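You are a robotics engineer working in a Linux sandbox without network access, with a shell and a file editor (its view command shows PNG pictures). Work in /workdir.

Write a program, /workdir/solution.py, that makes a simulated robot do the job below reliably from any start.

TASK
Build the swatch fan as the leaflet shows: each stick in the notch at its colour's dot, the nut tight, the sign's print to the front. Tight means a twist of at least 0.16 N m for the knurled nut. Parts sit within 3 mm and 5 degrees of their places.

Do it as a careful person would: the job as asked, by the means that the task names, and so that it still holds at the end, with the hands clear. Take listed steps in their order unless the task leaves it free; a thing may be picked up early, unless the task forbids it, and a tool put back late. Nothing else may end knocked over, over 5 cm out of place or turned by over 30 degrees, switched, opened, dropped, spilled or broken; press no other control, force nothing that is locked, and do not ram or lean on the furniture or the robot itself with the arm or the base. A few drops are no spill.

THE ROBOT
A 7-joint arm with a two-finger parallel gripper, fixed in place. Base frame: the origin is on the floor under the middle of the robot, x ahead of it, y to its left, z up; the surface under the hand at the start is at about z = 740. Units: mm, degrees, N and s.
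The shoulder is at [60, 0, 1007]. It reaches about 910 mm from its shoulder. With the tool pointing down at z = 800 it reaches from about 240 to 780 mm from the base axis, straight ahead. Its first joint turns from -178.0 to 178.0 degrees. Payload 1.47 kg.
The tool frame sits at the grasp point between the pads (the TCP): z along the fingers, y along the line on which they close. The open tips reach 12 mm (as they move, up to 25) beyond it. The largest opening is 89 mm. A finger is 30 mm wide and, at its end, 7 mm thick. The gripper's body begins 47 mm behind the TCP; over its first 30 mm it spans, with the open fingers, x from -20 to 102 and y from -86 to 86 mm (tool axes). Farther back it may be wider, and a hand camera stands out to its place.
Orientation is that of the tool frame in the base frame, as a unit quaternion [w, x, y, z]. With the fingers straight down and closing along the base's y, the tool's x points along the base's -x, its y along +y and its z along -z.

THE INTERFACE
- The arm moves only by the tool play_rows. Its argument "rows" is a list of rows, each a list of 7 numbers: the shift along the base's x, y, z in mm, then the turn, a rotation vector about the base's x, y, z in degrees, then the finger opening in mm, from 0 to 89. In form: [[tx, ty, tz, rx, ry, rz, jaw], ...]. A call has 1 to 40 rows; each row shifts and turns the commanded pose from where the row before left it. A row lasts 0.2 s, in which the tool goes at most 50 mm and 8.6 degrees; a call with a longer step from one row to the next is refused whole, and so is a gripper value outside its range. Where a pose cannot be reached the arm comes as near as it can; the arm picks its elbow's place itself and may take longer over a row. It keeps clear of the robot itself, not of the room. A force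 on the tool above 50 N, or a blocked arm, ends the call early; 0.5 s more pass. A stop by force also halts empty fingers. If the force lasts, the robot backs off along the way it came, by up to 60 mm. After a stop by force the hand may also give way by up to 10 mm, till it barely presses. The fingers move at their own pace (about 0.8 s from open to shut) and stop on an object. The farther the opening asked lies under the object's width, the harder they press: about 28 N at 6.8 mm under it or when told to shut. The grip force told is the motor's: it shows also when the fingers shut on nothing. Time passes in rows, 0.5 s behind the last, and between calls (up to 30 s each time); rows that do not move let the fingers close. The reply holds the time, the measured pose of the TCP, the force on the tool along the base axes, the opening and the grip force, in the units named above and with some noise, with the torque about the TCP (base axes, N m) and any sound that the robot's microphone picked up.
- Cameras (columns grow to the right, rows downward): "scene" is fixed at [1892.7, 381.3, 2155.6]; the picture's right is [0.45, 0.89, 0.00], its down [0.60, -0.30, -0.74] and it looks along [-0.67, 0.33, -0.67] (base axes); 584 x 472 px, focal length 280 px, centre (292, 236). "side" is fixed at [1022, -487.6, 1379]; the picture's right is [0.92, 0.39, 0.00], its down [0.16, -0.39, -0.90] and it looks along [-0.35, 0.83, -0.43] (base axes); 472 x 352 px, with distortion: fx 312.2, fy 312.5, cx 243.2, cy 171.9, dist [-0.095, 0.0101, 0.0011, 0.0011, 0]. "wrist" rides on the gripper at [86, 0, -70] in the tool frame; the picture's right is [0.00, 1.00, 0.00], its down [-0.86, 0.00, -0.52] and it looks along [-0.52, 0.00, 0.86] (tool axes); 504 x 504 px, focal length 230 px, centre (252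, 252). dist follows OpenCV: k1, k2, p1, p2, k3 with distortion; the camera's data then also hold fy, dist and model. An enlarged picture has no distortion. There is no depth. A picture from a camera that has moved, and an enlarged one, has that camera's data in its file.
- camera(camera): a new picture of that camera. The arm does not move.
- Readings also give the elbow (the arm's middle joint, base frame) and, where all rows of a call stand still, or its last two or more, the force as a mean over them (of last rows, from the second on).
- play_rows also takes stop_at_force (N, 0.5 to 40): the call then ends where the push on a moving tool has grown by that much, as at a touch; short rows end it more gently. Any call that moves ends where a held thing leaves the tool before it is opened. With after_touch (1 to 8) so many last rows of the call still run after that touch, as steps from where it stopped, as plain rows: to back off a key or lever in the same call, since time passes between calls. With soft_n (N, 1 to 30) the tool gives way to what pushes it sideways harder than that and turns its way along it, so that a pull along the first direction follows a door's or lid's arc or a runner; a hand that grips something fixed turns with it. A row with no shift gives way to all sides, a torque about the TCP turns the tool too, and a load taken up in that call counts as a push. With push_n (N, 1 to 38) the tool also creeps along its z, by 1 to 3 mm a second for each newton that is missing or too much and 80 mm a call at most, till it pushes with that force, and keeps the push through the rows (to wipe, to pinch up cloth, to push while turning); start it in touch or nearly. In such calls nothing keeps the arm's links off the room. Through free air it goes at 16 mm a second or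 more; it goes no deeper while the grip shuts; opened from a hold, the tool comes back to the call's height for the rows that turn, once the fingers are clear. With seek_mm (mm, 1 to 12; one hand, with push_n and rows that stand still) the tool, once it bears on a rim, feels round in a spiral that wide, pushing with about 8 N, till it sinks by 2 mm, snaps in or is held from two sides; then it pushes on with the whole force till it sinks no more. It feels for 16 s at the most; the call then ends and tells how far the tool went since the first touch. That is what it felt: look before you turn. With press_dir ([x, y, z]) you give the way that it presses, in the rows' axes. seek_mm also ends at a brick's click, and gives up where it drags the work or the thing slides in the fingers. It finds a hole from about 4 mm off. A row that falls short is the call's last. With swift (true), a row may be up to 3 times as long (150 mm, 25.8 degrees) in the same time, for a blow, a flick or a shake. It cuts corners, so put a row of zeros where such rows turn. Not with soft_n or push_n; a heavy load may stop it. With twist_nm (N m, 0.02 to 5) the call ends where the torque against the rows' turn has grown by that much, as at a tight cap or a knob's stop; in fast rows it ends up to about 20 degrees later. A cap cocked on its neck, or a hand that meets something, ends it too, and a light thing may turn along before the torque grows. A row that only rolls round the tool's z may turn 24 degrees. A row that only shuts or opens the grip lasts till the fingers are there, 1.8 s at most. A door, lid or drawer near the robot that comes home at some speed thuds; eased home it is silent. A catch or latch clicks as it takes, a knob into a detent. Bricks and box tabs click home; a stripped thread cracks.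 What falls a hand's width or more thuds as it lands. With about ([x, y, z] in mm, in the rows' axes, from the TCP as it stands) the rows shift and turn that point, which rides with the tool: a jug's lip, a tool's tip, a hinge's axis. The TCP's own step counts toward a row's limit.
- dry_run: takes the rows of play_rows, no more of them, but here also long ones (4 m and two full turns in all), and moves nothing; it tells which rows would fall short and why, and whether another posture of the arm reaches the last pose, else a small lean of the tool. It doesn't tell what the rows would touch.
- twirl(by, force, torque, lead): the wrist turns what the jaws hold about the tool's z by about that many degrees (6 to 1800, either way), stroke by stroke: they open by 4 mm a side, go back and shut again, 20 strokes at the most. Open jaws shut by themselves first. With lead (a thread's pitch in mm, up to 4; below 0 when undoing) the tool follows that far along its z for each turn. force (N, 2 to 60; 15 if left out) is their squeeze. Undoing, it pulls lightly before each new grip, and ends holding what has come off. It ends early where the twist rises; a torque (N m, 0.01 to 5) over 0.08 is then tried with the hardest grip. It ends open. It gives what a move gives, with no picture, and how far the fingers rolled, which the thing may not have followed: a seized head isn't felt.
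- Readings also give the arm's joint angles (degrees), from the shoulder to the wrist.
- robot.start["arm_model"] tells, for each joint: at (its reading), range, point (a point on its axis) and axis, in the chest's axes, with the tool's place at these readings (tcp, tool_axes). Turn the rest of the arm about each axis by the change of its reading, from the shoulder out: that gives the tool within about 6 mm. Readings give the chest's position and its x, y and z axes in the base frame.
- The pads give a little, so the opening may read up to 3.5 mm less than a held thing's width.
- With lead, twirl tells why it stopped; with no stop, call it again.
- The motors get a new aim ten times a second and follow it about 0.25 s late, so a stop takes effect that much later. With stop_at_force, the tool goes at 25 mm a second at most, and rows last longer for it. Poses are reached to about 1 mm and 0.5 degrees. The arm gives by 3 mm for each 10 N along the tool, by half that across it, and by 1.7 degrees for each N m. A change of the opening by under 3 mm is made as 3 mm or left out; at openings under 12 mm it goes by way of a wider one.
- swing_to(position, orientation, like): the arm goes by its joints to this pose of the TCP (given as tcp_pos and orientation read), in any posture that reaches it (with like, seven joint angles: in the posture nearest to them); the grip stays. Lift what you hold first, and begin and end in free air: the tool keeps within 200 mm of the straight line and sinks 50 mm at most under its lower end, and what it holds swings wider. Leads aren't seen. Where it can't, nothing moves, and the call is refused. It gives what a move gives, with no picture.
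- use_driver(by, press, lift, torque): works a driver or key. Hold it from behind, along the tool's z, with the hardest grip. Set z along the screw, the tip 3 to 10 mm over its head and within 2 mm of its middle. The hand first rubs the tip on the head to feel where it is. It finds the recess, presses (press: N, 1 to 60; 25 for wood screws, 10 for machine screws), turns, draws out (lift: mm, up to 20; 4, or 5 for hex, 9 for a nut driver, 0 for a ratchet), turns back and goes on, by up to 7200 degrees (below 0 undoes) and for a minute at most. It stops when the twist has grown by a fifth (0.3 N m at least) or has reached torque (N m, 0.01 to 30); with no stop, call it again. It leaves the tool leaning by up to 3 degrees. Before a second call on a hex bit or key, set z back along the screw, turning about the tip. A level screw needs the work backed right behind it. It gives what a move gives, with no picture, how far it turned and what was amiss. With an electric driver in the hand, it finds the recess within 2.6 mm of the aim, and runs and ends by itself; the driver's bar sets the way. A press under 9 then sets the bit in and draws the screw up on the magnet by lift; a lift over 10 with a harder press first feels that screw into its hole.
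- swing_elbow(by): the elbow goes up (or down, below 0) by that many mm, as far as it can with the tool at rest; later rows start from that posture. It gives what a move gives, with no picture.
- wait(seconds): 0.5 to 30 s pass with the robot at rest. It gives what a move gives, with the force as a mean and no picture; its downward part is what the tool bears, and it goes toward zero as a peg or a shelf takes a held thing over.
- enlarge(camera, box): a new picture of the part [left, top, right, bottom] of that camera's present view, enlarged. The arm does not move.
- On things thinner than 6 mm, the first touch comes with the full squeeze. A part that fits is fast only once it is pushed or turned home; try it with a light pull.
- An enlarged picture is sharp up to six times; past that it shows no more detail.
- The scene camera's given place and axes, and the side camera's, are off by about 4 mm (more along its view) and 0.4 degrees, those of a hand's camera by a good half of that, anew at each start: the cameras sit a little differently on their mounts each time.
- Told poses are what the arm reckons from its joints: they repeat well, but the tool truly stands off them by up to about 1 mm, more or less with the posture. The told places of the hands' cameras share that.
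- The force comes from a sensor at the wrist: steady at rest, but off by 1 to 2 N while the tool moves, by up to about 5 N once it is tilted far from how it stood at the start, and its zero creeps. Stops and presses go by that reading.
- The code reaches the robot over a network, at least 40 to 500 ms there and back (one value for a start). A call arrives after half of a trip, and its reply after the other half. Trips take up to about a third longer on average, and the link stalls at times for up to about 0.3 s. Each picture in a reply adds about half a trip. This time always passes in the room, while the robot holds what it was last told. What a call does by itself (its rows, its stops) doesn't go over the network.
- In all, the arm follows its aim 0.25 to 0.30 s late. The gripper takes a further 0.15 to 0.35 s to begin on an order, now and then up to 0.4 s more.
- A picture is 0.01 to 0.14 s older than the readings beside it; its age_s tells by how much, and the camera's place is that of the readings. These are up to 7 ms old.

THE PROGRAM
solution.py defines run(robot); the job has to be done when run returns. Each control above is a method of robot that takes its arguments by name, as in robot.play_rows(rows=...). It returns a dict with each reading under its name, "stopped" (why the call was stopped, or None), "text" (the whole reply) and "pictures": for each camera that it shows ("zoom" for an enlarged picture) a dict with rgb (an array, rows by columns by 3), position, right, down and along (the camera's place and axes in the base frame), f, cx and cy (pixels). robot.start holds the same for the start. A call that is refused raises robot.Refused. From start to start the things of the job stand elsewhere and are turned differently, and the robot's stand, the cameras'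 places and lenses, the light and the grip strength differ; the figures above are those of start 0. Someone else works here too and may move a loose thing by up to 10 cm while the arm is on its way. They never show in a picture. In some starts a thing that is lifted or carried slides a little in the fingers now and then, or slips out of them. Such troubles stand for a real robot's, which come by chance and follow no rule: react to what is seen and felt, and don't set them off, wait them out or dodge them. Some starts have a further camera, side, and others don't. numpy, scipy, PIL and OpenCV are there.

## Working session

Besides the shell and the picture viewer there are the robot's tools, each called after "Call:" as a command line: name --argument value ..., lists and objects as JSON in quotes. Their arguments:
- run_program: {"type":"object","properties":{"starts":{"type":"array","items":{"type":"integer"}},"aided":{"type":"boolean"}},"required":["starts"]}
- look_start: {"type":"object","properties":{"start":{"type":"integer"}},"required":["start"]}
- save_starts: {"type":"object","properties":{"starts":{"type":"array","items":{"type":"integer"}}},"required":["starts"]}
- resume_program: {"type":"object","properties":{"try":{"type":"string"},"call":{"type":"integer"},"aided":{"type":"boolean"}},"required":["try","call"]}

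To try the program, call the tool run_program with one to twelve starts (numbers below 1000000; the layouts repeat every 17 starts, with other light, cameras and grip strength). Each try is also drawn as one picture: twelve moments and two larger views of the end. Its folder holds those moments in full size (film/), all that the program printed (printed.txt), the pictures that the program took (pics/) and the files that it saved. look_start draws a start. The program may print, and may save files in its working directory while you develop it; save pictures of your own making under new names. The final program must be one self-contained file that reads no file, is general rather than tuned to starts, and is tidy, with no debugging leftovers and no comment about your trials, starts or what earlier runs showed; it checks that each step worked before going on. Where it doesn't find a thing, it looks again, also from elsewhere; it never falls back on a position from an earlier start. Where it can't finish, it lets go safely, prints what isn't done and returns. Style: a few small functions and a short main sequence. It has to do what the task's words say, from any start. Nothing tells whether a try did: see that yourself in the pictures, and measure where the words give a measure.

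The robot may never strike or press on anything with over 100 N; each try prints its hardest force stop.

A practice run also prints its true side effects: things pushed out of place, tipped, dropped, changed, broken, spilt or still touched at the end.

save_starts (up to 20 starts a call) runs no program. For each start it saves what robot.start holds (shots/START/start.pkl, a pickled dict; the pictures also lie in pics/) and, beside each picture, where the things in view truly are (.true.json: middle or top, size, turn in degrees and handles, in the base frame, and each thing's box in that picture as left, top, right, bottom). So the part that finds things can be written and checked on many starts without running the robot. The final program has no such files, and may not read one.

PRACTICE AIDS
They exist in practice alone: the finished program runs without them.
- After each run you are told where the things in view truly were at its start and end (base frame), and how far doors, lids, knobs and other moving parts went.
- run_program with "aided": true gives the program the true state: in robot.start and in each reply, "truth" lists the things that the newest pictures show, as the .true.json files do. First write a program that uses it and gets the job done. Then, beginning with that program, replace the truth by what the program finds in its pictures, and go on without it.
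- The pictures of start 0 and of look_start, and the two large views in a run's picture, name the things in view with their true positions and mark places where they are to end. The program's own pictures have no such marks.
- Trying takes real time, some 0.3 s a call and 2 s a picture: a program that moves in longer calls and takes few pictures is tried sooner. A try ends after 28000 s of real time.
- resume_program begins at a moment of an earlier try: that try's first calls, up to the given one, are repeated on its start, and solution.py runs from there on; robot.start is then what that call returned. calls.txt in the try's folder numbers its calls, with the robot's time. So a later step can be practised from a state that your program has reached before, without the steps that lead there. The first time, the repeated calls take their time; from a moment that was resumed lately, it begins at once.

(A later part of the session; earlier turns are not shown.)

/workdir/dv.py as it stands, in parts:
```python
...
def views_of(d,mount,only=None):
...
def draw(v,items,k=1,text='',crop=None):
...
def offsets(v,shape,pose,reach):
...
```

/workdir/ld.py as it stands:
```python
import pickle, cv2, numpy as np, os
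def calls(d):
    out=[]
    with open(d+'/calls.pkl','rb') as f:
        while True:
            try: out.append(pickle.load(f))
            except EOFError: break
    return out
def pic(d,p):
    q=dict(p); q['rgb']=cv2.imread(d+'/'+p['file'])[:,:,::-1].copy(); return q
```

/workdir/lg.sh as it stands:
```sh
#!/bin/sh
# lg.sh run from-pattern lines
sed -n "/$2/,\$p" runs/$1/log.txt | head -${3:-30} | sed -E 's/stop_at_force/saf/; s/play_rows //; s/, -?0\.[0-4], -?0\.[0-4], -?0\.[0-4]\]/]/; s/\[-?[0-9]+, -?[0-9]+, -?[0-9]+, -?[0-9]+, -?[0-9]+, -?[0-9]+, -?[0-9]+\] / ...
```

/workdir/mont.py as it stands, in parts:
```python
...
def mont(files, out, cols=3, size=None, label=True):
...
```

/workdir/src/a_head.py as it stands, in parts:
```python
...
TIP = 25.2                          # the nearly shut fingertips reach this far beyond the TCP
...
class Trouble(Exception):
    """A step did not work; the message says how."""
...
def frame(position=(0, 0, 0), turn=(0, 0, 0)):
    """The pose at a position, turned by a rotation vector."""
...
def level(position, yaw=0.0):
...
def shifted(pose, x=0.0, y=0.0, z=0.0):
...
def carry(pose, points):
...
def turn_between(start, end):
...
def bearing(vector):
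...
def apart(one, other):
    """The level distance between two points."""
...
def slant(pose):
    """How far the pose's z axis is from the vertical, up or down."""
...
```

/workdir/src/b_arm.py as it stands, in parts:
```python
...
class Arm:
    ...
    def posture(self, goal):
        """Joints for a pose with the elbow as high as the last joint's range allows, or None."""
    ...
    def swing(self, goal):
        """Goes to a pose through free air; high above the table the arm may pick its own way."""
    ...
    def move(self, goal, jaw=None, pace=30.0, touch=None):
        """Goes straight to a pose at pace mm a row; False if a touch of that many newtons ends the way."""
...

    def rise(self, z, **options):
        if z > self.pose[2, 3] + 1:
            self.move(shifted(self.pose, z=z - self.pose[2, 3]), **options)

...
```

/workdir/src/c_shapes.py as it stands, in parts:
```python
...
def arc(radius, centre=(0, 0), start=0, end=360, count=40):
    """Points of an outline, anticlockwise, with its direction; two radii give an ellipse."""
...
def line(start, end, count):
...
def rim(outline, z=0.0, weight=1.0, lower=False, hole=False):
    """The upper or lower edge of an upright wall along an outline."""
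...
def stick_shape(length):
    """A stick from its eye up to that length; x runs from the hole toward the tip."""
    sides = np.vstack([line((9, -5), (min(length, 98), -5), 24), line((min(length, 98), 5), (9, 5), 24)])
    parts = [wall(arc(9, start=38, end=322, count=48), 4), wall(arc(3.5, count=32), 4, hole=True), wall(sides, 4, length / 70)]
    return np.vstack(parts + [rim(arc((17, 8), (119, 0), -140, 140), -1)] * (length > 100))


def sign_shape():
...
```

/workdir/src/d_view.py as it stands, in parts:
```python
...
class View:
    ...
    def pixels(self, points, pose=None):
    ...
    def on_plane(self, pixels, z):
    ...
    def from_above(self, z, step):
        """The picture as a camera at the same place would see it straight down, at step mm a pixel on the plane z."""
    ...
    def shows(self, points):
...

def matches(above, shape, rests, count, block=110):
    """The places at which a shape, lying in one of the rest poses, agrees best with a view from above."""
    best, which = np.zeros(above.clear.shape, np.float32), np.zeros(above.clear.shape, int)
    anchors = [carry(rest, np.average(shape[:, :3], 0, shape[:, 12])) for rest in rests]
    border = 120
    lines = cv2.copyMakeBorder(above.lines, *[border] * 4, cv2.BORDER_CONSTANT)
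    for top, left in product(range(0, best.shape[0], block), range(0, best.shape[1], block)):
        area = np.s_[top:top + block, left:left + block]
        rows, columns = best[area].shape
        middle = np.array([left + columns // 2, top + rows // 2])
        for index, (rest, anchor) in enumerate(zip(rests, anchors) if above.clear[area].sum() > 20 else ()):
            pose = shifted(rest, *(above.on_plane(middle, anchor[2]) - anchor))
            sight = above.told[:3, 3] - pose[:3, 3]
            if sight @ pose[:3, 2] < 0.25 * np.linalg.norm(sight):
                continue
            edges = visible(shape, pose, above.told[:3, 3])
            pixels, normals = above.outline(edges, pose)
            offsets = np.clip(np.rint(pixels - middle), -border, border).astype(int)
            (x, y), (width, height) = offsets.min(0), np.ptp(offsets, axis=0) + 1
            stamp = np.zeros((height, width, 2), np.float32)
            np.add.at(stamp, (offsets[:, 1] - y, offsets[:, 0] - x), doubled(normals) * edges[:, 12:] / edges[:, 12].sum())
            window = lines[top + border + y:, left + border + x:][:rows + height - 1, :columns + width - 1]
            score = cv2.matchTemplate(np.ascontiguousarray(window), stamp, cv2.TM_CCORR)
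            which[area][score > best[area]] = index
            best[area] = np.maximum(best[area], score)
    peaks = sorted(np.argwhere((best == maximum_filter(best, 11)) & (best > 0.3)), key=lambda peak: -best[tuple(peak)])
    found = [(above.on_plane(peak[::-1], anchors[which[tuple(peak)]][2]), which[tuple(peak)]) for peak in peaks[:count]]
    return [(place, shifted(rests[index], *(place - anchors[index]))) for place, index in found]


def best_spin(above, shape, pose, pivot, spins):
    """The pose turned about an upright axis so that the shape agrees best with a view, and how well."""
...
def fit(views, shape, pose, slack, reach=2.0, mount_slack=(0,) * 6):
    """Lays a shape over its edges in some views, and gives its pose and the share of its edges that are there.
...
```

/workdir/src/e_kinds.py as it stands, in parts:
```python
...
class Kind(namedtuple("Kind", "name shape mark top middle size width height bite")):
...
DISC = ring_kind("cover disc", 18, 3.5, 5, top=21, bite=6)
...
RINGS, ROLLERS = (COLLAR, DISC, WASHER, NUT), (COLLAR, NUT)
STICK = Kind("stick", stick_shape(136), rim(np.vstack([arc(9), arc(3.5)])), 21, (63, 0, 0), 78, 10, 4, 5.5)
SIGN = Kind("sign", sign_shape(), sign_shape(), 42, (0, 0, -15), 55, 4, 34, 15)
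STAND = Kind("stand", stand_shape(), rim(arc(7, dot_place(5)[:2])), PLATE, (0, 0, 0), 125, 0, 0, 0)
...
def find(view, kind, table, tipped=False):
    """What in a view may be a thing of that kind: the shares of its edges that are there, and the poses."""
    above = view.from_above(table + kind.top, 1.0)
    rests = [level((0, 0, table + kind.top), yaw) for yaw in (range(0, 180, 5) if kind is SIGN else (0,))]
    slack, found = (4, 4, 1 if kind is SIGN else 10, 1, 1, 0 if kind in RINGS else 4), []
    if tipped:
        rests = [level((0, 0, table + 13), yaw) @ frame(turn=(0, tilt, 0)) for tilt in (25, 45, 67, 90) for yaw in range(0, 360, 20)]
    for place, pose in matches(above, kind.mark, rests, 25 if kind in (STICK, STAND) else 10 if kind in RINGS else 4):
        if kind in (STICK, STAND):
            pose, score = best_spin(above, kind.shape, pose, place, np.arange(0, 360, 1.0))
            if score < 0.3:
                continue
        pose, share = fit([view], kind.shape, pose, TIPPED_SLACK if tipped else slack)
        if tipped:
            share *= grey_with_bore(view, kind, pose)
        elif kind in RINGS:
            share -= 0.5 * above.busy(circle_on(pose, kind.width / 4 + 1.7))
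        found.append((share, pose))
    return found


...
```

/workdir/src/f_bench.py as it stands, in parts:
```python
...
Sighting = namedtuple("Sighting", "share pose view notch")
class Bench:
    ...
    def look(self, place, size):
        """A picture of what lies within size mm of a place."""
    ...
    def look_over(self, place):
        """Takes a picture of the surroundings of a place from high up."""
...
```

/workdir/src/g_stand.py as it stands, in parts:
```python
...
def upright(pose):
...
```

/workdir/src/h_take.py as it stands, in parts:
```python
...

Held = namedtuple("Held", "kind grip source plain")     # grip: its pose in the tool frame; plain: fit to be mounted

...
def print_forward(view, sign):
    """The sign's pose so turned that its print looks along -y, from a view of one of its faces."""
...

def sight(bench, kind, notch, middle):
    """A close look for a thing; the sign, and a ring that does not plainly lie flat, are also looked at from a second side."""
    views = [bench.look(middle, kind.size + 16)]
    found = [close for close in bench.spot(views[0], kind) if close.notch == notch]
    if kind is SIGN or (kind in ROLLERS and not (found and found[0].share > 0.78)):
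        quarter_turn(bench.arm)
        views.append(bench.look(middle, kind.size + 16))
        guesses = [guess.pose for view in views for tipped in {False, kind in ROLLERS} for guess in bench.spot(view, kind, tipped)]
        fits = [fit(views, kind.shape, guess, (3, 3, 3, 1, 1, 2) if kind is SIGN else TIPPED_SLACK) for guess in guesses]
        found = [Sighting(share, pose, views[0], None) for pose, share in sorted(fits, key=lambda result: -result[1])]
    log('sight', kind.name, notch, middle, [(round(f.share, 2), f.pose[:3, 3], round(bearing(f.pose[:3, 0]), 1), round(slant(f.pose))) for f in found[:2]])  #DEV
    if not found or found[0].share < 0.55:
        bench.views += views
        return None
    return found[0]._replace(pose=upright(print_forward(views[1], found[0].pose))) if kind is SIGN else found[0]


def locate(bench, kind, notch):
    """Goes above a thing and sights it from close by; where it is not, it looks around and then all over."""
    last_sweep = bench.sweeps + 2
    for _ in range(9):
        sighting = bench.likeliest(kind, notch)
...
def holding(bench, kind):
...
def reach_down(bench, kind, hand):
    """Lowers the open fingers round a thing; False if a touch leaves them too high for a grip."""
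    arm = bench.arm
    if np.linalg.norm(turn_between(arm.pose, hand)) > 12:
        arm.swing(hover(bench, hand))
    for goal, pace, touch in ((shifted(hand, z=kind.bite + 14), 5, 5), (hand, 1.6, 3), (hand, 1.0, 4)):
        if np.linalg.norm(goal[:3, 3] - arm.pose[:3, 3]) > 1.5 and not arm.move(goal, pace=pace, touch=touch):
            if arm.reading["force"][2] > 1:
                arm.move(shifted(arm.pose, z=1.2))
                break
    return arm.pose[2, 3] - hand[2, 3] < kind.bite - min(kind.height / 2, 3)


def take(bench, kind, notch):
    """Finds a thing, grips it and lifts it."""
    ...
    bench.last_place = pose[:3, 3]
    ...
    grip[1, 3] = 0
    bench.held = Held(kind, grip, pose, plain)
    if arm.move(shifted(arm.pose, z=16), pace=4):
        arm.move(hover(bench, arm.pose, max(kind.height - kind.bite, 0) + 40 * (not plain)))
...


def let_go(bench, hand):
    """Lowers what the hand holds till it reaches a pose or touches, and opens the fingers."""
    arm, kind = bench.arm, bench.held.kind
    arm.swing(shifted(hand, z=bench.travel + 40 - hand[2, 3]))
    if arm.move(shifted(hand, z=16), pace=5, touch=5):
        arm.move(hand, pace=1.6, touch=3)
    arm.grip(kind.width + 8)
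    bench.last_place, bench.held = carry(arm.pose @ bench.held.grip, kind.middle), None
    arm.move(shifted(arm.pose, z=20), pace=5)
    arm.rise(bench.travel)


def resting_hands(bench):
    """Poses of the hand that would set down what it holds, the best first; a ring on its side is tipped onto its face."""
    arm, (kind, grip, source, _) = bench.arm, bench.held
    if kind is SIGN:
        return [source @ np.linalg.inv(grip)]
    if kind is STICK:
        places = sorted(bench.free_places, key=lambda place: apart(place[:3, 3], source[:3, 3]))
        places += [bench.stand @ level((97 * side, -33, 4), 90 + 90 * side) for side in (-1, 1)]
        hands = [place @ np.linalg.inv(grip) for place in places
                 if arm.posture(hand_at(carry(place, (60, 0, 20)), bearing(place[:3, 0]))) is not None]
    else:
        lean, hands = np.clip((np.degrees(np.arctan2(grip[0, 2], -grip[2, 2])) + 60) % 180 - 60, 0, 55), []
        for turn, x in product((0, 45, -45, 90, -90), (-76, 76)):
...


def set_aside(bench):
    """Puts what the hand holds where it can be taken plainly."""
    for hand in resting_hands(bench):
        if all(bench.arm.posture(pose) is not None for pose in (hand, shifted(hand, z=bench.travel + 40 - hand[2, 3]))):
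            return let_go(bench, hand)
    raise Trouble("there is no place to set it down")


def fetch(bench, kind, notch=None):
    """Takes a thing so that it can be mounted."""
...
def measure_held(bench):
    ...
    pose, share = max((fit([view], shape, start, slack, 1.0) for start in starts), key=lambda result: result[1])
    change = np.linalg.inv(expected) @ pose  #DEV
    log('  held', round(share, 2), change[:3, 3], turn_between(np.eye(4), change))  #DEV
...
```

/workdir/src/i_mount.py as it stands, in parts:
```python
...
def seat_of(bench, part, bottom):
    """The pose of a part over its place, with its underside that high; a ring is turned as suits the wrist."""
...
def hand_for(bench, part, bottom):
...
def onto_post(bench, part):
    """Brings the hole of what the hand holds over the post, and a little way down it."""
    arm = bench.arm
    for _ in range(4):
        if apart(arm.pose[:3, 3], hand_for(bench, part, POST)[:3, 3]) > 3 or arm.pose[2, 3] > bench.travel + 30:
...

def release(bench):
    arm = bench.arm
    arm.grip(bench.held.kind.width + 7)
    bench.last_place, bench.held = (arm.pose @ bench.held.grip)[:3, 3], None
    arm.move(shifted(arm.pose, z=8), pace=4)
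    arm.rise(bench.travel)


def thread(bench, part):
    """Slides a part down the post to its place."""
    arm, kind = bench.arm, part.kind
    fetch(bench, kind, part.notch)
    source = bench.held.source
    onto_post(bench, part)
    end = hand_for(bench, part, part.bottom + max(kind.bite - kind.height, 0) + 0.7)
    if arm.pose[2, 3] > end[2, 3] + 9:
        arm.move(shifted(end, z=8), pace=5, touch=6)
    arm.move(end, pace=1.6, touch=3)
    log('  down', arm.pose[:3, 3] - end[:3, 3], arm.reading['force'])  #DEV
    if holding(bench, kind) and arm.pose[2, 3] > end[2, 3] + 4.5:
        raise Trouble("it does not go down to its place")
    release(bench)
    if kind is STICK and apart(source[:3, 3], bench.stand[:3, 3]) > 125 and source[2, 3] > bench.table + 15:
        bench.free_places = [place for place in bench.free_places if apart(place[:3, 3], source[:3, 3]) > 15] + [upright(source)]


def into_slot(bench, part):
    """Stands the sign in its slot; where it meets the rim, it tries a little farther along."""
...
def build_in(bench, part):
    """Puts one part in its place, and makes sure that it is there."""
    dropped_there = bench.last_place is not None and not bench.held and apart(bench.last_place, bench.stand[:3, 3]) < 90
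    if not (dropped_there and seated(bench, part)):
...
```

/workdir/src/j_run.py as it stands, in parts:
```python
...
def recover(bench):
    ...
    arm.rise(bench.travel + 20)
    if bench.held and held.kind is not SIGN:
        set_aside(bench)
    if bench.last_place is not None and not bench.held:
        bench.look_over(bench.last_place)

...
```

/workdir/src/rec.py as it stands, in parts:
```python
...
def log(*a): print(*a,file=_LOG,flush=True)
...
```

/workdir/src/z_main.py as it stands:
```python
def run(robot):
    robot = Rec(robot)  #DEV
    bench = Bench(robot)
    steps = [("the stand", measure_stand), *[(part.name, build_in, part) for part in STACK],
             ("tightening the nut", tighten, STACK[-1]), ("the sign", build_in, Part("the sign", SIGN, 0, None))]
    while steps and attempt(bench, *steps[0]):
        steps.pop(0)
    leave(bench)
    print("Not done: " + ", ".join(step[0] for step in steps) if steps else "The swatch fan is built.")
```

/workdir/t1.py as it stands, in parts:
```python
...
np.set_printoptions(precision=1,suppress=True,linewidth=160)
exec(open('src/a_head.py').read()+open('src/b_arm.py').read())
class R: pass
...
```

View /workdir/v/a.png

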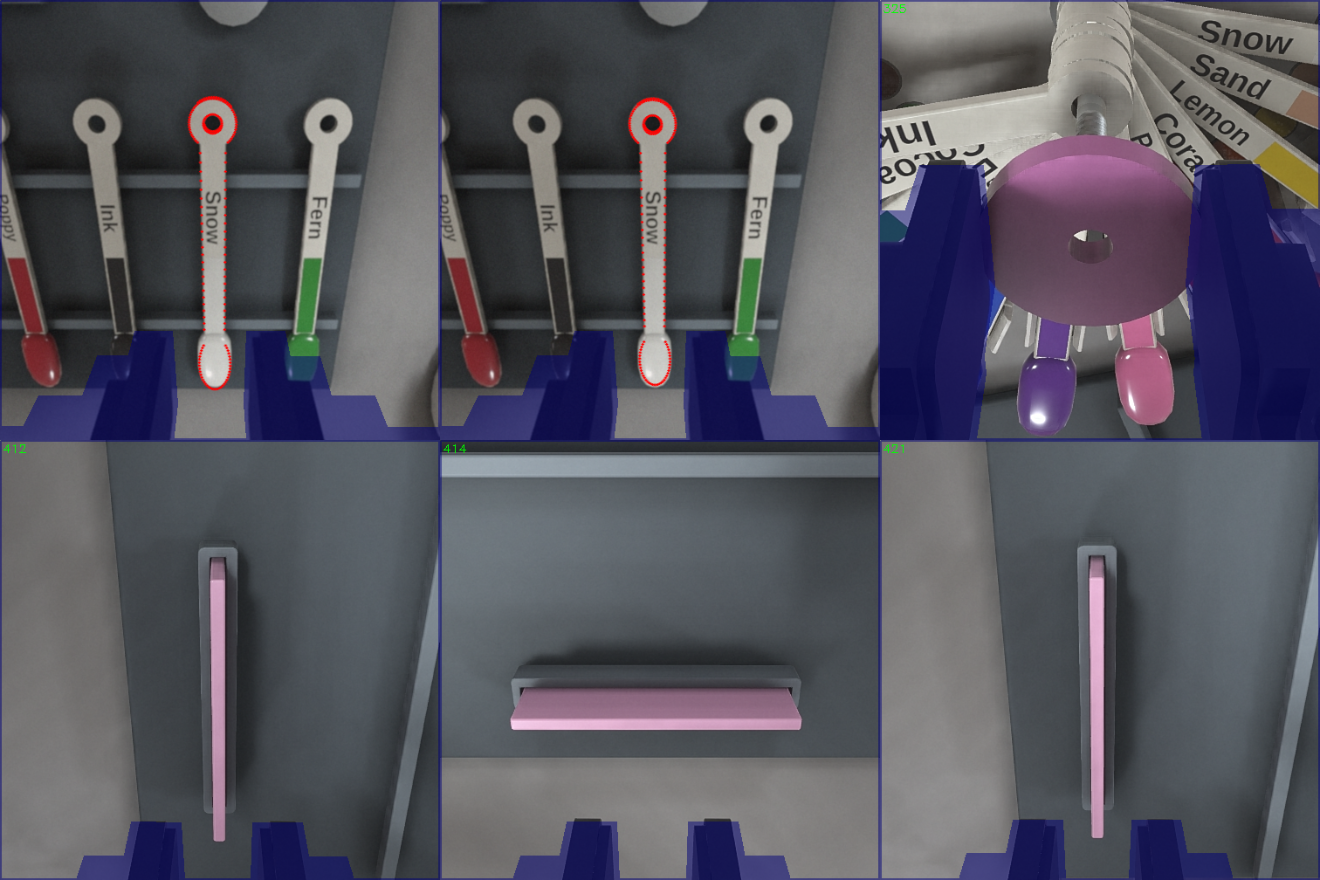

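```bash
cd /workdir; cat > t14.py <<'EOF'
from dv import *
vs=views_of('runs/014_start28',np.array([1.33,-1.27,-2.31,0.11,-0.03,-0.03]),(325,))
v=vs[325]; e=v.hand@frame((0,0,TIP-5),(0,180,0)); ims=[]; r=[]
for pitch in range(-20,21,5):
    q,t=fit([v],DISC.shape,e@frame(turn=(0,pitch,0)),(2,1,2,2,6,0),2.0); print(pitch,round(t,2),(np.linalg.inv(e)@q)[:3,3],turn_between(np.eye(4),np.linalg.inv(e)@q)); r.append((t,q))
q=max(r,key=lambda x:x[0])[1]
ims=[cv2.resize(draw(v,[(DISC.shape,x)],1),(400,400)) for x in (e,q)]
mont(ims,'v/a.png',2,None,False)
EOF
python3 t14.py; for s in 22 25 28; do grep -h '  held' runs/014_start$s/log.txt | cut -c8-70 | tr -s ' ' | tr '\n' ';'; echo; done
```

```text
-20 0.27 [-0.36  0.27 -0.41] [ -0.15 -28.73  -0.03]
-15 0.25 [-0.37  0.27 -0.59] [ -0.12 -20.75  -0.02]
-10 0.66 [-1.27  0.08 -0.29] [ 0.31 -0.48  0.03]
-5 0.66 [-1.31  0.08 -0.25] [ 0.31 -0.43  0.01]
0 0.67 [-1.33  0.09 -0.22] [ 0.32 -0.4  -0.  ]
5 0.66 [-1.34  0.08 -0.21] [ 0.32 -0.38 -0.01]
10 0.66 [-1.36  0.09 -0.19] [ 0.32 -0.35 -0.03]
15 0.3 [-0.08  0.25 -0.53] [ 0.01 14.05 -0.  ]
20 0.3 [-0.3   0.26 -0.28] [ 0.01 14.31 -0.  ]
0.87 [ 0.29 -0.37 -0.31] [0. 0.13 0. ];0.93 [ 0.14 -0.17 -0.98] [-0. 0.17 -0.4 ];0.91 [ 0.16 -0.7 -0.95] [-0. 0.06 0.39];0.87 [ 0.01 -0.76 -0.98] [-0. 0.04 0.47];0.87 [ 1.39 -0.5 -0.72] [-0. 0.33 0.19];0.81 [ 0.48 -0.55 -1.29] [-0. -0.01 -0.21];0.83 [ 0.09 -0.45 -1.3 ] [-0. 0.21 0.45];0.83 [ 0.49 -0.3 -2.01] [ 0. -0.41 0.2 ];0.91 [-0.1 -1.45 -1.37] [-0. 0. 0.08];0.88 [ 0.41 -0.54 -1.16] [0. 0.48 0.15];0.86 [ 0.49 -0.65 -1.67] [-0. 0.06 0.22];0.76 [ 0.2 -0.78 -0.8 ] [ 0. -0.16 -0.01];0.83 [ 0.21 0.26 -1.71] [0. 0.03 0.17];0.75 [ 0.5 -0.66 0.3 ] [-0. 0.04 -0. ];0.95 [ 0.15 -0.35 -0.13] [ 0. 0.42 -0. ];0.98 [-0.45 -0.02 0.13] [-0. 0.09 0. ];0.7 [-0.23 -0.43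 0.13] [-0. 0.33 0. ];0.74 [-2.97 -0.5 0.4 ] [-0. 0.76 0.08];
0.8 [2.09 0.41 0.18] [-0. 0.3 -0. ];0.61 [ 0.25 -1.12 0.2 ] [-0. 0.08 0.43];0.6 [-0.3 0.38 0.91] [0. 0.58 0.03];0.78 [ 0.29 0.47 -0.81] [-0. 0.1 0.43];0.77 [-0.59 -0.82 -0.74] [0. 0.17 0.25];0.82 [ 0.58 0.51 -1.27] [ 0. 0.26 -0.07];
0.85 [-1.17 0.08 0.15] [-0. -0.07 -0. ];0.9 [-0.02 -0.2 -0.25] [0. 0.26 0.21];0.92 [ 0.18 -0.43 -0.53] [-0. 0.06 0.3 ];0.93 [-0.27 0.01 -0.92] [ 0. -0.07 0.4 ];0.93 [ 0.18 -0.05 -1.08] [0. 0.23 0.02];0.93 [ 0.06 -0.04 -1.66] [0. 0.42 0.01];0.9 [-1.12 0.45 -0.07] [-0. 0.27 -0.09];0.92 [ 1.08 -0.59 -0.5 ] [-0. 0.06 0.13];0.92 [ 0.42 -0.19 -1.12] [-0. 0.33 -0.07];0.88 [ 0.27 0.06 -0.91] [-0. 0.41 -0.11];0.94 [ 0.21 0.18 -0.22] [0. 0.05 0.02];0.89 [ 0.36 0.42 -1.21] [ 0. -0.2 -0.51];0.77 [-0.22 0.15 -0.61] [ 0. 0.46 -0.31];0.87 [ 0.17 0.05 -1.05] [-0. -0.37 -0.13];0.28 [-0.02 0.17 -1.31] [-0. 0.73 -0. ];0.7 [-0.55 -0.03 0.63] [ 0. -0.37 0. ];0.84 [-0.21 -0.03 -0.31] [-0. -0.23 -0. ];0.89 [-0.56 -0.08 0.07] [-0. -0.16 0. ];
```

View /workdir/v/a.png

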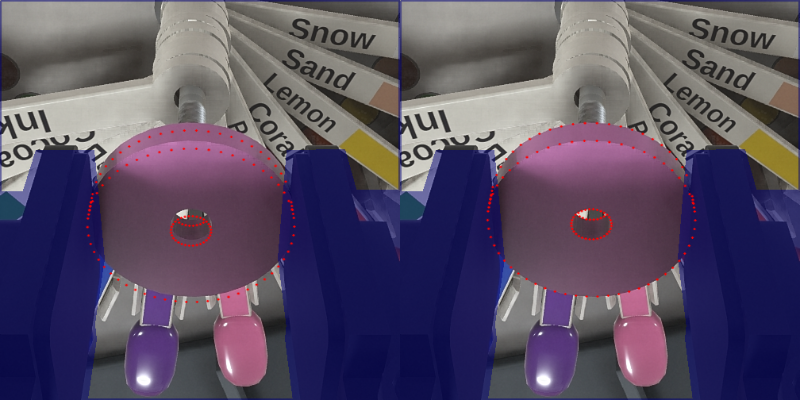

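```bash
cd /workdir; cat > runsinfo.py <<'EOF'
import re, numpy as np
def info(d):
    L=open('runs/'+d+'/log.txt').read().split('\n')
    c=[l for l in L if l.startswith('calib')][-1]
    a=re.findall(r'\[([^\[\]]+)\]',c); f=lambda s:np.array(s.replace(',',' ').split(),float)
    yaw=float(re.search(r'\] (-?[0-9.]+) \[',c).group(1))
    pics={}; last=[]
    for l in L:
        m=re.match(r'#(\d+) enlarge',l)
        if m: last.append(int(m.group(1)))
        elif l and not l.startswith('#'):
            pics.setdefault(' '.join(l.split()[:2]) if l.startswith('sight') else l.split()[0],[]).append((last,l)); last=[]
    return f(a[0]),yaw,f(a[1]),pics
EOF
cat > t15.py <<'EOF'
from dv import *
from runsinfo import info
allo=[]
for d in ('014_start22','014_start28','014_start25','014_start1'):
    st,yaw,mount,pics=info(d); ns=[p[-1] for p,l in pics['sight stick'] if p][:13]
    vs=views_of('runs/'+d,mount,ns); zs=[]
    for n,v in vs.items():
        f=find(v,STICK,st[2]-14)
        if not f: continue
        s,p=max(f,key=lambda r:r[0])
        if s<0.7 or apart(p[:3,3],st)<130: continue
        q,t=fit([v],stick_shape(98),level(v.on_plane(v.pixels(p[:3,3]),st[2]+6.5),bearing(p[:3,0])),(2,2,0,0,0,1))
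        tip=STICK.shape[-40:]; e,o,w=offsets(v,tip,q,2.0)
        if len(o)==40: allo.append(np.where(w>0.5,o,np.nan))
        zs.append((round(float(p[2,3]-st[2]+14),1),round(float(carry(p,(52,0,0))[2]-st[2]+14),1),round(float(s),2)))
    print(d,zs)
a=np.array(allo); m=np.nanmedian(a,0); print(len(a)); print(m); print(np.nanpercentile(a,80,0)-np.nanpercentile(a,20,0))
print((STICK.shape[-40:,:2]+m[:,None]*STICK.shape[-40:,6:8])[::2].round(1).tolist())
EOF
python3 t15.py
```

```text
014_start22 [(22.5, 22.7, 0.88), (22.3, 22.4, 0.85), (21.0, 21.0, 0.88), (22.4, 22.5, 0.84), (22.7, 23.1, 0.82), (22.0, 22.6, 0.88), (22.6, 22.7, 0.83), (22.4, 22.5, 0.85), (23.4, 23.0, 0.85), (22.4, 22.5, 0.87), (22.1, 22.4, 0.84), (22.5, 23.1, 0.86), (23.0, 23.0, 0.84)]
014_start28 [(21.8, 22.2, 0.87), (22.0, 22.4, 0.86), (22.0, 22.3, 0.86), (22.0, 22.4, 0.83), (22.8, 23.5, 0.87), (21.1, 21.6, 0.85), (22.3, 22.7, 0.83), (22.4, 23.2, 0.87), (21.9, 22.3, 0.85), (22.1, 22.4, 0.84), (21.8, 22.4, 0.9), (22.4, 22.1, 0.9)]
014_start25 [(22.5, 22.7, 0.84), (22.3, 22.5, 0.83), (22.4, 22.6, 0.85), (22.9, 23.2, 0.83), (22.8, 23.4, 0.87), (19.4, 19.2, 0.82), (24.2, 24.6, 0.88), (24.6, 25.0, 0.83)]
014_start1 [(24.7, 24.9, 0.85), (24.7, 24.9, 0.88), (24.6, 24.6, 0.87), (24.7, 24.8, 0.87), (24.6, 24.7, 0.86), (24.9, 24.8, 0.86)]
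33
[0.15 2.07 1.62 1.31 1.03 0.81 0.68 0.66 0.78 0.83 0.86 1.02 1.32 1.48 1.48 1.65 1.72 1.6  1.54 1.52 1.53 1.55 1.5  1.7  1.63 1.49 1.52 1.31 1.01 0.87 0.8  0.7  0.6
 0.61 0.72 1.   1.29 1.66 2.11 2.55]
[2.65 2.01 0.14 0.18 0.19 0.18 0.16 0.17 0.18 0.19 0.22 0.24 0.27 0.91 0.63 0.62 0.66 0.47 0.53 0.99 0.98 0.41 0.42 1.33 1.04 0.35 0.38 0.18 0.23 0.11 0.14 0.26 0.17
 0.21 0.2  0.15 0.13 0.1  0.17 1.6 ]
[[106.6, -5.6], [109.4, -8.3], [113.4, -8.6], [117.6, -8.7], [121.9, -8.7], [126.0, -8.2], [129.8, -7.6], [133.1, -6.3], [135.7, -4.5], [137.1, -2.0], [137.5, 0.7], [136.5, 3.2], [134.5, 5.5], [131.6, 7.1], [127.9, 7.9], [123.9, 8.5], [119.8, 8.6], [115.5, 8.6], [111.4, 8.5], [107.4, 8.1]]
```

```bash
cd /workdir; python3 - <<'EOF'
def sub(p,a,b,n=1):
    s=open(p).read(); assert a in s,(p,a); open(p,'w').write(s.replace(a,b) if n==0 else s.replace(a,b,n))
sub('src/c_shapes.py','''    return np.vstack(parts + [rim(arc((17, 8), (119, 0), -140, 140), -1)] * (length > 100))''','''    tip = np.vstack([line((109, -8.6), (122, -8.6), 8), arc((13, 8.3), (124.5, 0), -90, 90, 24), line((122, 8.6), (109, 8.6), 8)])
    return np.vstack(parts + [rim(tip, -1)] * (length > 100))''')
sub('src/e_kinds.py','''        if kind in (STICK, STAND):
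            pose, score = best_spin(above, kind.shape, pose, place, np.arange(0, 360, 1.0))
''','''        if kind not in RINGS:
            pose, score = best_spin(above, kind.shape, pose, place, np.arange(-3, 3.1, 0.5) if kind is SIGN else np.arange(360))
''')
EOF
python3 t15.py | head -4
cat > t16.py <<'EOF'
from dv import *
from runsinfo import info
for d in ('014_start28','014_start22','013_start3','013_start7','013_start16'):
    st,yaw,mount,pics=info(d)
    prs=[p[-2:] for p,l in pics['sight sign']][:3] if '014' in d else {'013_start3':[(182,184)],'013_start7':[(98,100)],'013_start16':[(65,67)]}[d]
    for pr in prs:
        vs=list(views_of('runs/'+d,mount,pr).values()); out=[]
        for v in vs:
            r=[(round(float(fit(vs,SIGN.shape,p,(3,3,3,1,1,2))[1]),2),round(float(s),2),round(float(bearing(p[:3,0])),1)) for s,p in find(v,SIGN,st[2]-14)]
            out.append(sorted(r)[::-1][:2])
        print(d,pr,out)
EOF
python3 t16.py
```

```text
014_start22 [(22.1, 21.6, 0.95), (21.9, 21.5, 0.95), (20.6, 20.1, 0.98), (22.2, 21.7, 0.95), (22.2, 21.9, 0.94), (20.1, 19.8, 0.97), (22.6, 21.9, 0.95), (22.2, 21.7, 0.95), (23.5, 22.9, 0.94), (21.6, 20.9, 1.0), (22.5, 22.0, 0.95), (22.3, 21.8, 0.94), (23.0, 22.4, 0.95)]
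014_start28 [(21.4, 21.2, 0.95), (21.7, 21.5, 0.95), (21.8, 21.4, 0.94), (21.8, 21.6, 0.94), (22.5, 22.0, 0.94), (20.5, 20.5, 0.95), (22.2, 22.1, 0.95), (22.2, 21.7, 0.95), (21.7, 21.5, 0.95), (22.0, 21.6, 0.95), (21.9, 21.8, 0.94), (21.9, 21.1, 0.93)]
014_start25 [(22.3, 21.9, 0.95), (22.0, 21.6, 0.94), (22.3, 21.8, 0.94), (22.5, 22.0, 0.94), (22.8, 22.1, 0.94), (19.3, 19.0, 0.93), (23.7, 23.8, 0.88), (23.6, 23.8, 0.87)]
014_start1 [(24.2, 23.3, 0.92), (24.5, 23.4, 0.94), (24.3, 23.2, 0.95), (24.5, 23.4, 0.95), (24.4, 23.3, 0.94), (24.6, 23.5, 0.93)]
014_start28 [412, 414] [[(0.23, 0.33, 144.3), (0.23, 0.31, 151.0)], [(0.4, 0.23, 144.5), (0.24, 0.23, 153.1)]]
014_start28 [421, 423] [[(0.44, 0.49, 144.5), (0.22, 0.32, 151.6)], [(0.4, 0.19, 144.1), (0.29, 0.37, 151.6)]]
014_start28 [430, 432] [[(0.56, 0.69, 147.5), (0.25, 0.32, 151.2)], []]
014_start22 [455, 457] [[(0.57, 0.63, 138.0), (0.19, 0.26, 143.2)], [(0.77, 0.68, 138.2), (0.25, 0.4, 138.0)]]
013_start3 (182, 184) [[(0.54, 0.7, 131.8), (0.29, 0.36, 135.7)], [(0.9, 0.96, 131.8)]]
013_start7 (98, 100) [[(0.55, 0.53, 86.3), (0.42, 0.46, 89.0)], [(0.89, 0.86, 86.3)]]
013_start16 (65, 67) [[(0.62, 0.67, 136.9), (0.6, 0.56, 136.8)], [(0.84, 0.97, 136.9)]]
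```

```bash
cd /workdir; cat > t17.py <<'EOF'
from dv import *
from runsinfo import info
st,yaw,mount,pics=info('014_start28')
vs=list(views_of('runs/014_start28',mount,(412,414)).values())
p=level((605.1,66.5,782),147.8); q,s=fit(vs,SIGN.shape,p,(3,3,3,1,1,2)); print(s,q[:3,3],bearing(q[:3,0]),slant(q))
ims=[draw(v,[(SIGN.shape,q)],1) for v in vs]
for v in vs:
    ab=v.from_above(782,1.0); print(ab.grain, ab.clear.shape, best_spin(ab,SIGN.shape,q,q[:3,3],[0])[1], [(pl.round(0),round(bearing(po[:3,0]))) for pl,po in matches(ab,SIGN.mark,[level((0,0,782),y) for y in range(0,180,5)],4)])
    print([(pl.round(0),round(bearing(po[:3,0]),1)) for pl,po in matches(ab,SIGN.mark,[level((0,0,782),y) for y in np.arange(0,180,2.5)],4)])
    ims.append(cv2.resize(draw(ab,[(SIGN.shape,q)],2),(504,504)))
mont(ims,'v/a.png',4,340,False)
EOF
python3 t17.py
```

```text
0.8497879873042298 [605.26  66.6  781.26] 147.43909069043164 0.470241923215304
1201.7991 (190, 192) 0.699995750797301 [(array([601.,  73., 770.]), 155), (array([598.,  66., 770.]), 145), (array([609.,  66., 770.]), 145), (array([585.,  46., 770.]), 145)]
[(array([608.,  64., 770.]), np.float64(147.5)), (array([600.,  72., 770.]), np.float64(152.5)), (array([585.,  45., 770.]), np.float64(142.5)), (array([650., 111., 770.]), np.float64(147.5))]
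1321.7869 (193, 190) 0.885576177128785 [(array([610.,  66., 770.]), 145), (array([612.,  78., 770.]), 150), (array([655.,  65., 770.]), 70), (array([634., 130., 770.]), 145)]
[(array([609.,  66., 770.]), np.float64(147.5)), (array([612.,  78., 770.]), np.float64(150.0)), (array([656.,  69., 770.]), np.float64(72.5)), (array([634., 129., 770.]), np.float64(147.5))]
```

View /workdir/v/a.png

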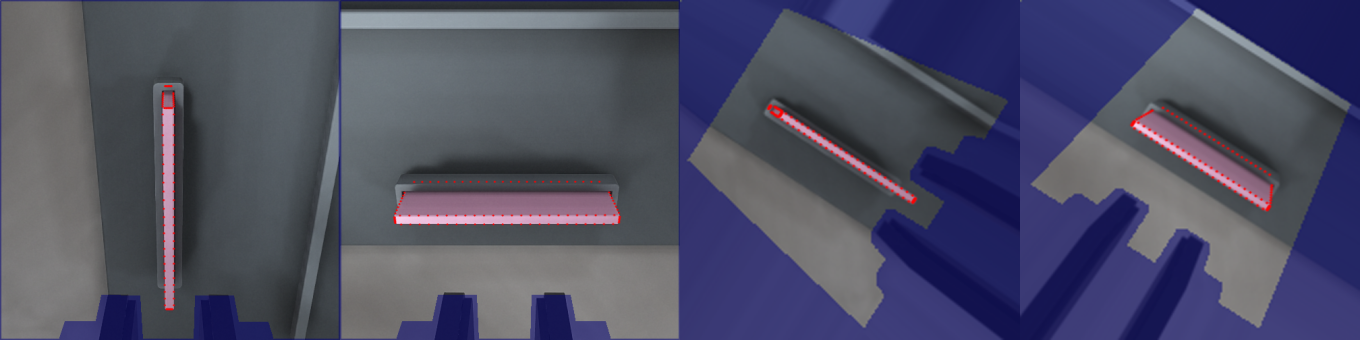

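```bash
cd /workdir; cat > t18.py <<'EOF'
from dv import *
from runsinfo import info
def f2(view,table,mark,step,count,block):
    above=view.from_above(table+42,1.0); out=[]
    for place,pose in matches(above,mark,[level((0,0,table+42),y) for y in np.arange(0,180,step)],count,block):
        pose,score=best_spin(above,SIGN.shape,pose,place,np.arange(-2,2.1,0.5))
        out.append(fit([view],SIGN.shape,pose,(4,4,1,1,1,4))[::-1])
    return out
top=SIGN.shape[(SIGN.shape[:,2]==0)]
T={'014_start28':(605,67),'014_start22':None,'013_start3':(609,37),'013_start7':(375,-361),'013_start16':(726,-9.6),'014_start25':(612,71),'014_start1':(703,0)}
for d,c in T.items():
    if c is None: continue
    st,yaw,mount,pics=info(d)
    ns=list(range(27))+{'014_start28':[412,414,421,423],'013_start3':[182,184],'013_start7':[98,100],'013_start16':[65,67]}.get(d,[])
    vs=[v for v in views_of('runs/'+d,mount,ns).values() if v.shows(np.array([[*c,782.]]))]
    for name,a in (('full5',(SIGN.shape,5,4,110)),('top2.5',(top,2.5,6,400)),('full3 b60',(SIGN.shape,3,4,60))):
        t0=time.time(); R=[];F=0
        for v in vs:
            f=f2(v,st[2]-14,*a); R.append(round(float(max([s for s,p in f if apart(p[:3,3],np.array(c))<5],default=0)),2)); F=max([F]+[s for s,p in f if apart(p[:3,3],np.array(c))>15])
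        print(d,name,R,'false',round(F,2),'t',round((time.time()-t0)/len(vs),1))
EOF
timeout 570 python3 t18.py
```

```text
014_start28 full5 [0.91, 0.81, 0.5, 0.0, 0.4, 0.0, 0.22, 0.49, 0.19] false 0.58 t 1.3
014_start28 top2.5 [0.91, 0.0, 0.88, 0.0, 0.77, 0.97, 0.88, 0.94, 0.88] false 0.67 t 1.3
014_start28 full3 b60 [0.91, 0.78, 0.88, 0.0, 0.77, 0.97, 0.88, 0.94, 0.88] false 0.7 t 4.1
013_start3 full5 [0.0, 0.82, 0.86, 0.95, 0.88, 0.0, 0.78, 0.7, 0.96] false 0.64 t 1.7
013_start3 top2.5 [0.0, 0.82, 0.86, 0.95, 0.88, 0.0, 0.78, 0.96, 0.96] false 0.72 t 1.8
013_start3 full3 b60 [0.66, 0.82, 0.86, 0.46, 0.88, 0.0, 0.78, 0.96, 0.96] false 0.53 t 5.4
013_start7 full5 [0.89, 0.0, 0.77, 0.7, 0.49, 0.86] false 0.56 t 1.5
013_start7 top2.5 [0.89, 0.0, 0.77, 0.7, 0.9, 0.86] false 0.61 t 1.7
013_start7 full3 b60 [0.89, 0.0, 0.77, 0.7, 0.9, 0.85] false 0.61 t 4.9
013_start16 full5 [0.88, 0.87, 0.67, 0.97] false 0.57 t 1.2
013_start16 top2.5 [0.88, 0.87, 0.92, 0.97] false 0.5 t 1.1
013_start16 full3 b60 [0.88, 0.86, 0.92, 0.97] false 0.55 t 3.6
014_start25 full5 [0.83, 0.59, 0.88, 0.82, 0.7] false 0.54 t 2.0
014_start25 top2.5 [0.83, 0.6, 0.88, 0.82, 0.7] false 0.7 t 2.1
014_start25 full3 b60 [0.83, 0.59, 0.88, 0.54, 0.7] false 0.7 t 6.7
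014_start1 full5 [0.84, 0.77] false 0.61 t 2.8
014_start1 top2.5 [0.84, 0.77] false 0.48 t 2.3
014_start1 full3 b60 [0.84, 0.77] false 0.55 t 7.7
```

```bash
cd /workdir; python3 - <<'EOF'
def sub(p,a,b,n=1):
    s=open(p).read(); assert a in s,(p,a); open(p,'w').write(s.replace(a,b) if n==0 else s.replace(a,b,n))
sub('src/d_view.py','def matches(above, shape, rests, count, block=110):','def matches(above, shape, rests, count):')
sub('src/d_view.py','    border = 120\n','    border, block = 60, 110 if np.ptp(shape[:, 2]) else 999       # a tall shape looks different from block to block\n')
sub('src/e_kinds.py','SIGN = Kind("sign", sign_shape(), sign_shape(), 42,','SIGN = Kind("sign", sign_shape(), sign_shape()[sign_shape()[:, 2] == 0], 42,')
sub('src/e_kinds.py','(range(0, 180, 5) if kind is SIGN else (0,))','(np.arange(0, 180, 2.5) if kind is SIGN else (0,))')
sub('src/e_kinds.py','25 if kind in (STICK, STAND) else 10 if kind in RINGS else 4','25 if kind in (STICK, STAND) else 8')
sub('src/e_kinds.py','np.arange(-3, 3.1, 0.5)','np.arange(-2, 2.1, 0.5)')
sub('src/e_kinds.py','rim(np.vstack([arc(9), arc(3.5)])), 21, (63, 0, 0)','rim(np.vstack([arc(9), arc(3.5)])), 20.8, (63, 0, 0)')

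p='src/h_take.py'
sub(p,'''Held = namedtuple("Held", "kind grip source plain")     # grip: its pose in the tool frame; plain: fit to be mounted''',
 '''Held = namedtuple("Held", "kind grip source plain")     # grip: its pose in the tool frame; plain: fit to be mounted''')
sub(p,'''    if not found or found[0].share < 0.55:
        bench.views += views
        return None
    return found[0]._replace(pose=upright(print_forward(views[1], found[0].pose))) if kind is SIGN else found[0]
''','''    if not found or found[0].share < 0.55:
        bench.views += views
        return None
    pose = found[0].pose
    if kind is SIGN:
        pose = upright(print_forward(views[1], pose))
    elif kind is STICK and on_rails(bench, pose):
        pose = level(views[0].on_plane(views[0].pixels(pose[:3, 3]), bench.table + STICK.top), bearing(pose[:3, 0]))
    return found[0]._replace(pose=pose)
''')
sub(p,'''def sight(bench''','''def on_rails(bench, stick):
    return -2 < stick[2, 3] - bench.table - STICK.top < 5 and slant(stick) < 2 and apart(stick[:3, 3], bench.stand[:3, 3]) > 115


def sight(bench''')
sub(p,'''    for goal, pace, touch in ((shifted(hand, z=kind.bite + 14), 5, 5), (hand, 1.6, 3), (hand, 1.0, 4)):
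        if np.linalg.norm(goal[:3, 3] - arm.pose[:3, 3]) > 1.5 and not arm.move(goal, pace=pace, touch=touch):
            if arm.reading["force"][2] > 1:
                arm.move(shifted(arm.pose, z=1.2))
                break
    return arm.pose[2, 3] - hand[2, 3] < kind.bite - min(kind.height / 2, 3)
''','''    arm.move(shifted(hand, z=kind.bite + 14), pace=5, touch=5)
    return arm.ease_to(hand) < kind.bite - min(kind.height / 3, 3)
''')
sub('src/b_arm.py','''    def rise(self''','''    def ease_to(self, goal, tries=2):
        """Goes gently down to a pose, again where a touch ends the way, and tells by how much it stays above."""
        for _ in range(tries):
            if self.move(goal, pace=1.6, touch=3) or self.pose[2, 3] < goal[2, 3] + 1.2:
                break
        return self.pose[2, 3] - goal[2, 3]

    def rise(self''')
sub(p,'''    bench.held = Held(kind, grip, pose, plain)
''','''    bench.held = Held(kind, grip, sighting._replace(pose=pose), plain)
    if kind is STICK and plain and on_rails(bench, pose):
        bench.free_places.append(pose)
''')
sub(p,'''    if arm.move(shifted(hand, z=16), pace=5, touch=5):
        arm.move(hand, pace=1.6, touch=3)
    arm.grip(kind.width + 8)
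    bench.last_place, bench.held = carry(arm.pose @ bench.held.grip, kind.middle), None
    arm.move(shifted(arm.pose, z=20), pace=5)
    arm.rise(bench.travel)
''','''    if arm.move(shifted(hand, z=16), pace=5, touch=5):
        arm.ease_to(hand, 1)
    release(bench)
''')
sub(p,'''    arm, kind = bench.arm, bench.held.kind
    arm.swing(shifted(hand''','''    arm = bench.arm
    arm.swing(shifted(hand''')
sub(p,'''def let_go(''','''def release(bench):
    """Opens the fingers a little, and draws them up."""
    arm, (kind, grip, _, _) = bench.arm, bench.held
    arm.grip(kind.width + 7)
    bench.last_place, bench.held = carry(arm.pose @ grip, kind.middle), None
    arm.move(shifted(arm.pose, z=12), pace=4)
    arm.rise(bench.travel)


def let_go(''')
sub(p,'return [source @ np.linalg.inv(grip)]','return [source.pose @ np.linalg.inv(grip)]')
sub(p,'apart(place[:3, 3], source[:3, 3]))','apart(place[:3, 3], source.pose[:3, 3]))')
sub(p,'''    """Puts what the hand holds where it can be taken plainly."""
    for hand in resting_hands(bench):
        if all(bench.arm.posture(pose) is not None for pose in (hand, shifted(hand, z=bench.travel + 40 - hand[2, 3]))):
            return let_go(bench, hand)
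''','''    """Puts what the hand holds where it can be taken plainly, and notes that as the place to look for it first."""
    kind, grip, source, _ = bench.held
    for hand in resting_hands(bench):
        if all(bench.arm.posture(pose) is not None for pose in (hand, shifted(hand, z=bench.travel + 40 - hand[2, 3]))):
            let_go(bench, hand)
            bench.look_over(bench.last_place)
            bench.sightings[kind.name].append(Sighting(1.3, upright(hand @ grip), bench.views[-1], source.notch))
            return
''')
sub(p,'''        set_aside(bench)
        bench.look_over(bench.last_place)
''','''        set_aside(bench)
''')
s=open(p).read(); a=s.index('    if kind is SIGN:\n        view, slack'); b=s.index('    change = np.linalg.inv(expected)')
s=s[:a]+'''    if kind is SIGN:
        view, slack = bench.look(carry(expected, (30 * np.sign(grip[0, 0]), 0, -8)), 32), (1.5, 0.7, 1.5, 0.3, 0.5, 0.3)
    else:
        view = bench.look(carry(expected, (6 if kind is STICK else 0, 0, 0)), kind.width / 2 + 18)
        slack = (2, 1, 2, 0, 2, 0.7 if kind is STICK else 0)
    fits = [fit([view], shape, expected @ frame((x, 0, z)), slack, 1.5) for x in (0, -2, 2, -4, 4, -6, 6) for z in (0, -4)]
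    pose, _ = max(fits, key=lambda result: result[1] - 0.005 * np.linalg.norm(result[0] - expected))
    pose, share = fit([view], shape, pose, slack, 1.0)
'''+s[b:]
open(p,'w').write(s)

p='src/i_mount.py'
s=open(p).read(); a=s.index('def release'); b=s.index('def into_slot')
s=s[:a]+'''def thread(bench, part):
    """Slides a part down the post, and lets it go when the fingertips or the part itself are just over its place."""
    arm, kind = bench.arm, part.kind
    fetch(bench, kind, part.notch)
    onto_post(bench, part)
    end = hand_for(bench, part, part.bottom + max(TIP - bench.held.grip[2, 3] - kind.height, 0) + 0.5)
    if arm.pose[2, 3] > end[2, 3] + 9:
        arm.move(shifted(end, z=8), pace=5, touch=6)
    left = arm.ease_to(end, 3)
    log('  down', arm.pose[:3, 3] - end[:3, 3], arm.reading['force'])  #DEV
    if holding(bench, kind) and left > 3.5:
        raise Trouble("it does not go down to its place")
    release(bench)


'''+s[b:]
open(p,'w').write(s)
sub(p,'apart(bench.last_place, bench.stand[:3, 3]) < 90','apart(bench.last_place, carry(seat_of(bench, part, 0), part.kind.middle)) < 20')
sub('src/j_run.py','''    if bench.held and held.kind is not SIGN:
        set_aside(bench)
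    if bench.last_place is not None and not bench.held:
''','''    if bench.held and held.kind is not SIGN:
        set_aside(bench)
    elif bench.last_place is not None and not bench.held:
''')
EOF
./build.sh src/z_main.py; ./lg.sh 014_start25 '== the red stick$' 30 | tail -14; grep -v '^#' runs/014_start22/log.txt | sed -n '/== the nut$/,$p' | cut -c1-150; grep twirl runs/014_start22/log.txt | cut -c1-40;  tail -1 runs/014_start22/log.txt | cut -c1-40
```

```text
1208 solution.py
guess 0.46 [277.47 683.81 753.51] 0 True
#235 438.8s swing_to {} [402.9, 370.1, 932.3] F [0.2, 0.3, 0.2] w 0.0 22.9 
#236 440.6s swing_to {} [240.7, 647.0, 875.7] F [0.2, 0.3, 0.3] w 0.0 23.2 
#237 443.1s {(2, [0.0, 0.0, 0.0], 22.0)} [240.0, 647.8, 875.3] F [0.3, -0.1, -0.1] w 22.0 0.1 
#238 pic
sight stick 4 [231.74 640.48 754.02] []
#239 444.6s {(2, [0.0, 0.0, 39.7], 22.0)} [239.8, 647.7, 915.0] F [0.2, 0.4, -0.2] w 22.0 0.0 
#240 446.1s {(2, [0.0, 0.0, 0.0], 0.0)} [239.8, 647.7, 915.0] F [0.0, 0.3, -0.1] w 0.0 22.9 
#241 447.8s swing_to {} [204.5, 539.9, 990.1] F [0.2, -0.1, 0.1] w 0.0 22.9 
#242 pic
#243 449.7s {(2, [0.0, 0.0, 49.9], 0.0)} [205.0, 540.4, 1039.6] F [0.1, -0.3, 0.0] w 0.0 22.5 
#244 450.8s {(2, [0.0, 0.0, 0.0], 0.0)} [204.9, 540.6, 1039.7] F [0.1, -0.2, 0.2] w 0.0 22.7 
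#245 452.1s swing_to {} [-8.6, 383.4, 1040.6] F [0.5, -0.5, 0.4] w 0.0 23.1 
#246 pic
== the nut
guess 0.87 [652.39  57.65 761.87] 0 True
sight nut None [652.39  57.64 754.87] [(0.87, array([652.32,  57.21, 761.8 ]), -0.0, 0)]
  held 0.7 [-0.23 -0.43  0.13] [-0.    0.33  0.  ]
  stand 0.45 [-0.14 -0.12  0.  ] 0.01
  entry -5.9 [ 0.21 -0.16  0.13] [0.7, -0.6, -0.5]
  down [ 0.21 -0.06 -0.57] [0.1, -0.3, -0.6]
  seated 0.97 [ 0.2  -0.27 -0.33] [ 0.27  0.1  -0.  ] False
== the nut @ 441
== tightening the nut
  seated 0.97 [ 0.15 -0.34 -0.35] [0.29 0.07 0.  ] False
  seated 0.96 [ 0.04 -0.39  0.64] [ 0.08  0.31 -0.  ] False
== tightening the nut @ 452
== the sign
guess 0.87 [735.6    4.99 781.55] 1 True
sight sign None [735.84   4.95 766.55] [(0.57, array([738.41,   2.85, 779.54]), 138.0, 1), (0.42, array([734.39,  11.79, 779.27]), 138.2, 1)]
  ink -1.0 0.0
  held 0.74 [-2.97 -0.5   0.4 ] [-0.    0.76  0.08]
  stand 0.4 [-0.55  0.35  0.  ] 0.34
  slot 0.5 [-0.83 -0.39  0.5 ] [1.7, -1.2, 1.5] [0.01, -0.04, -0.06]
  seated 0.82 [-0.41 -0.04 -0.33] [-0.02  1.18 -0.16] False
== the sign @ 477
#447 956.2s/1618 twirl {'by': 1800, 'for
#448 1018.6s/2019 twirl {'by': 1800, 'fo
#449 1054.7s/2249 twirl {'by': 1800, 'fo
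#479 1144.1s/2432 play_rows {'rows': (2,
```

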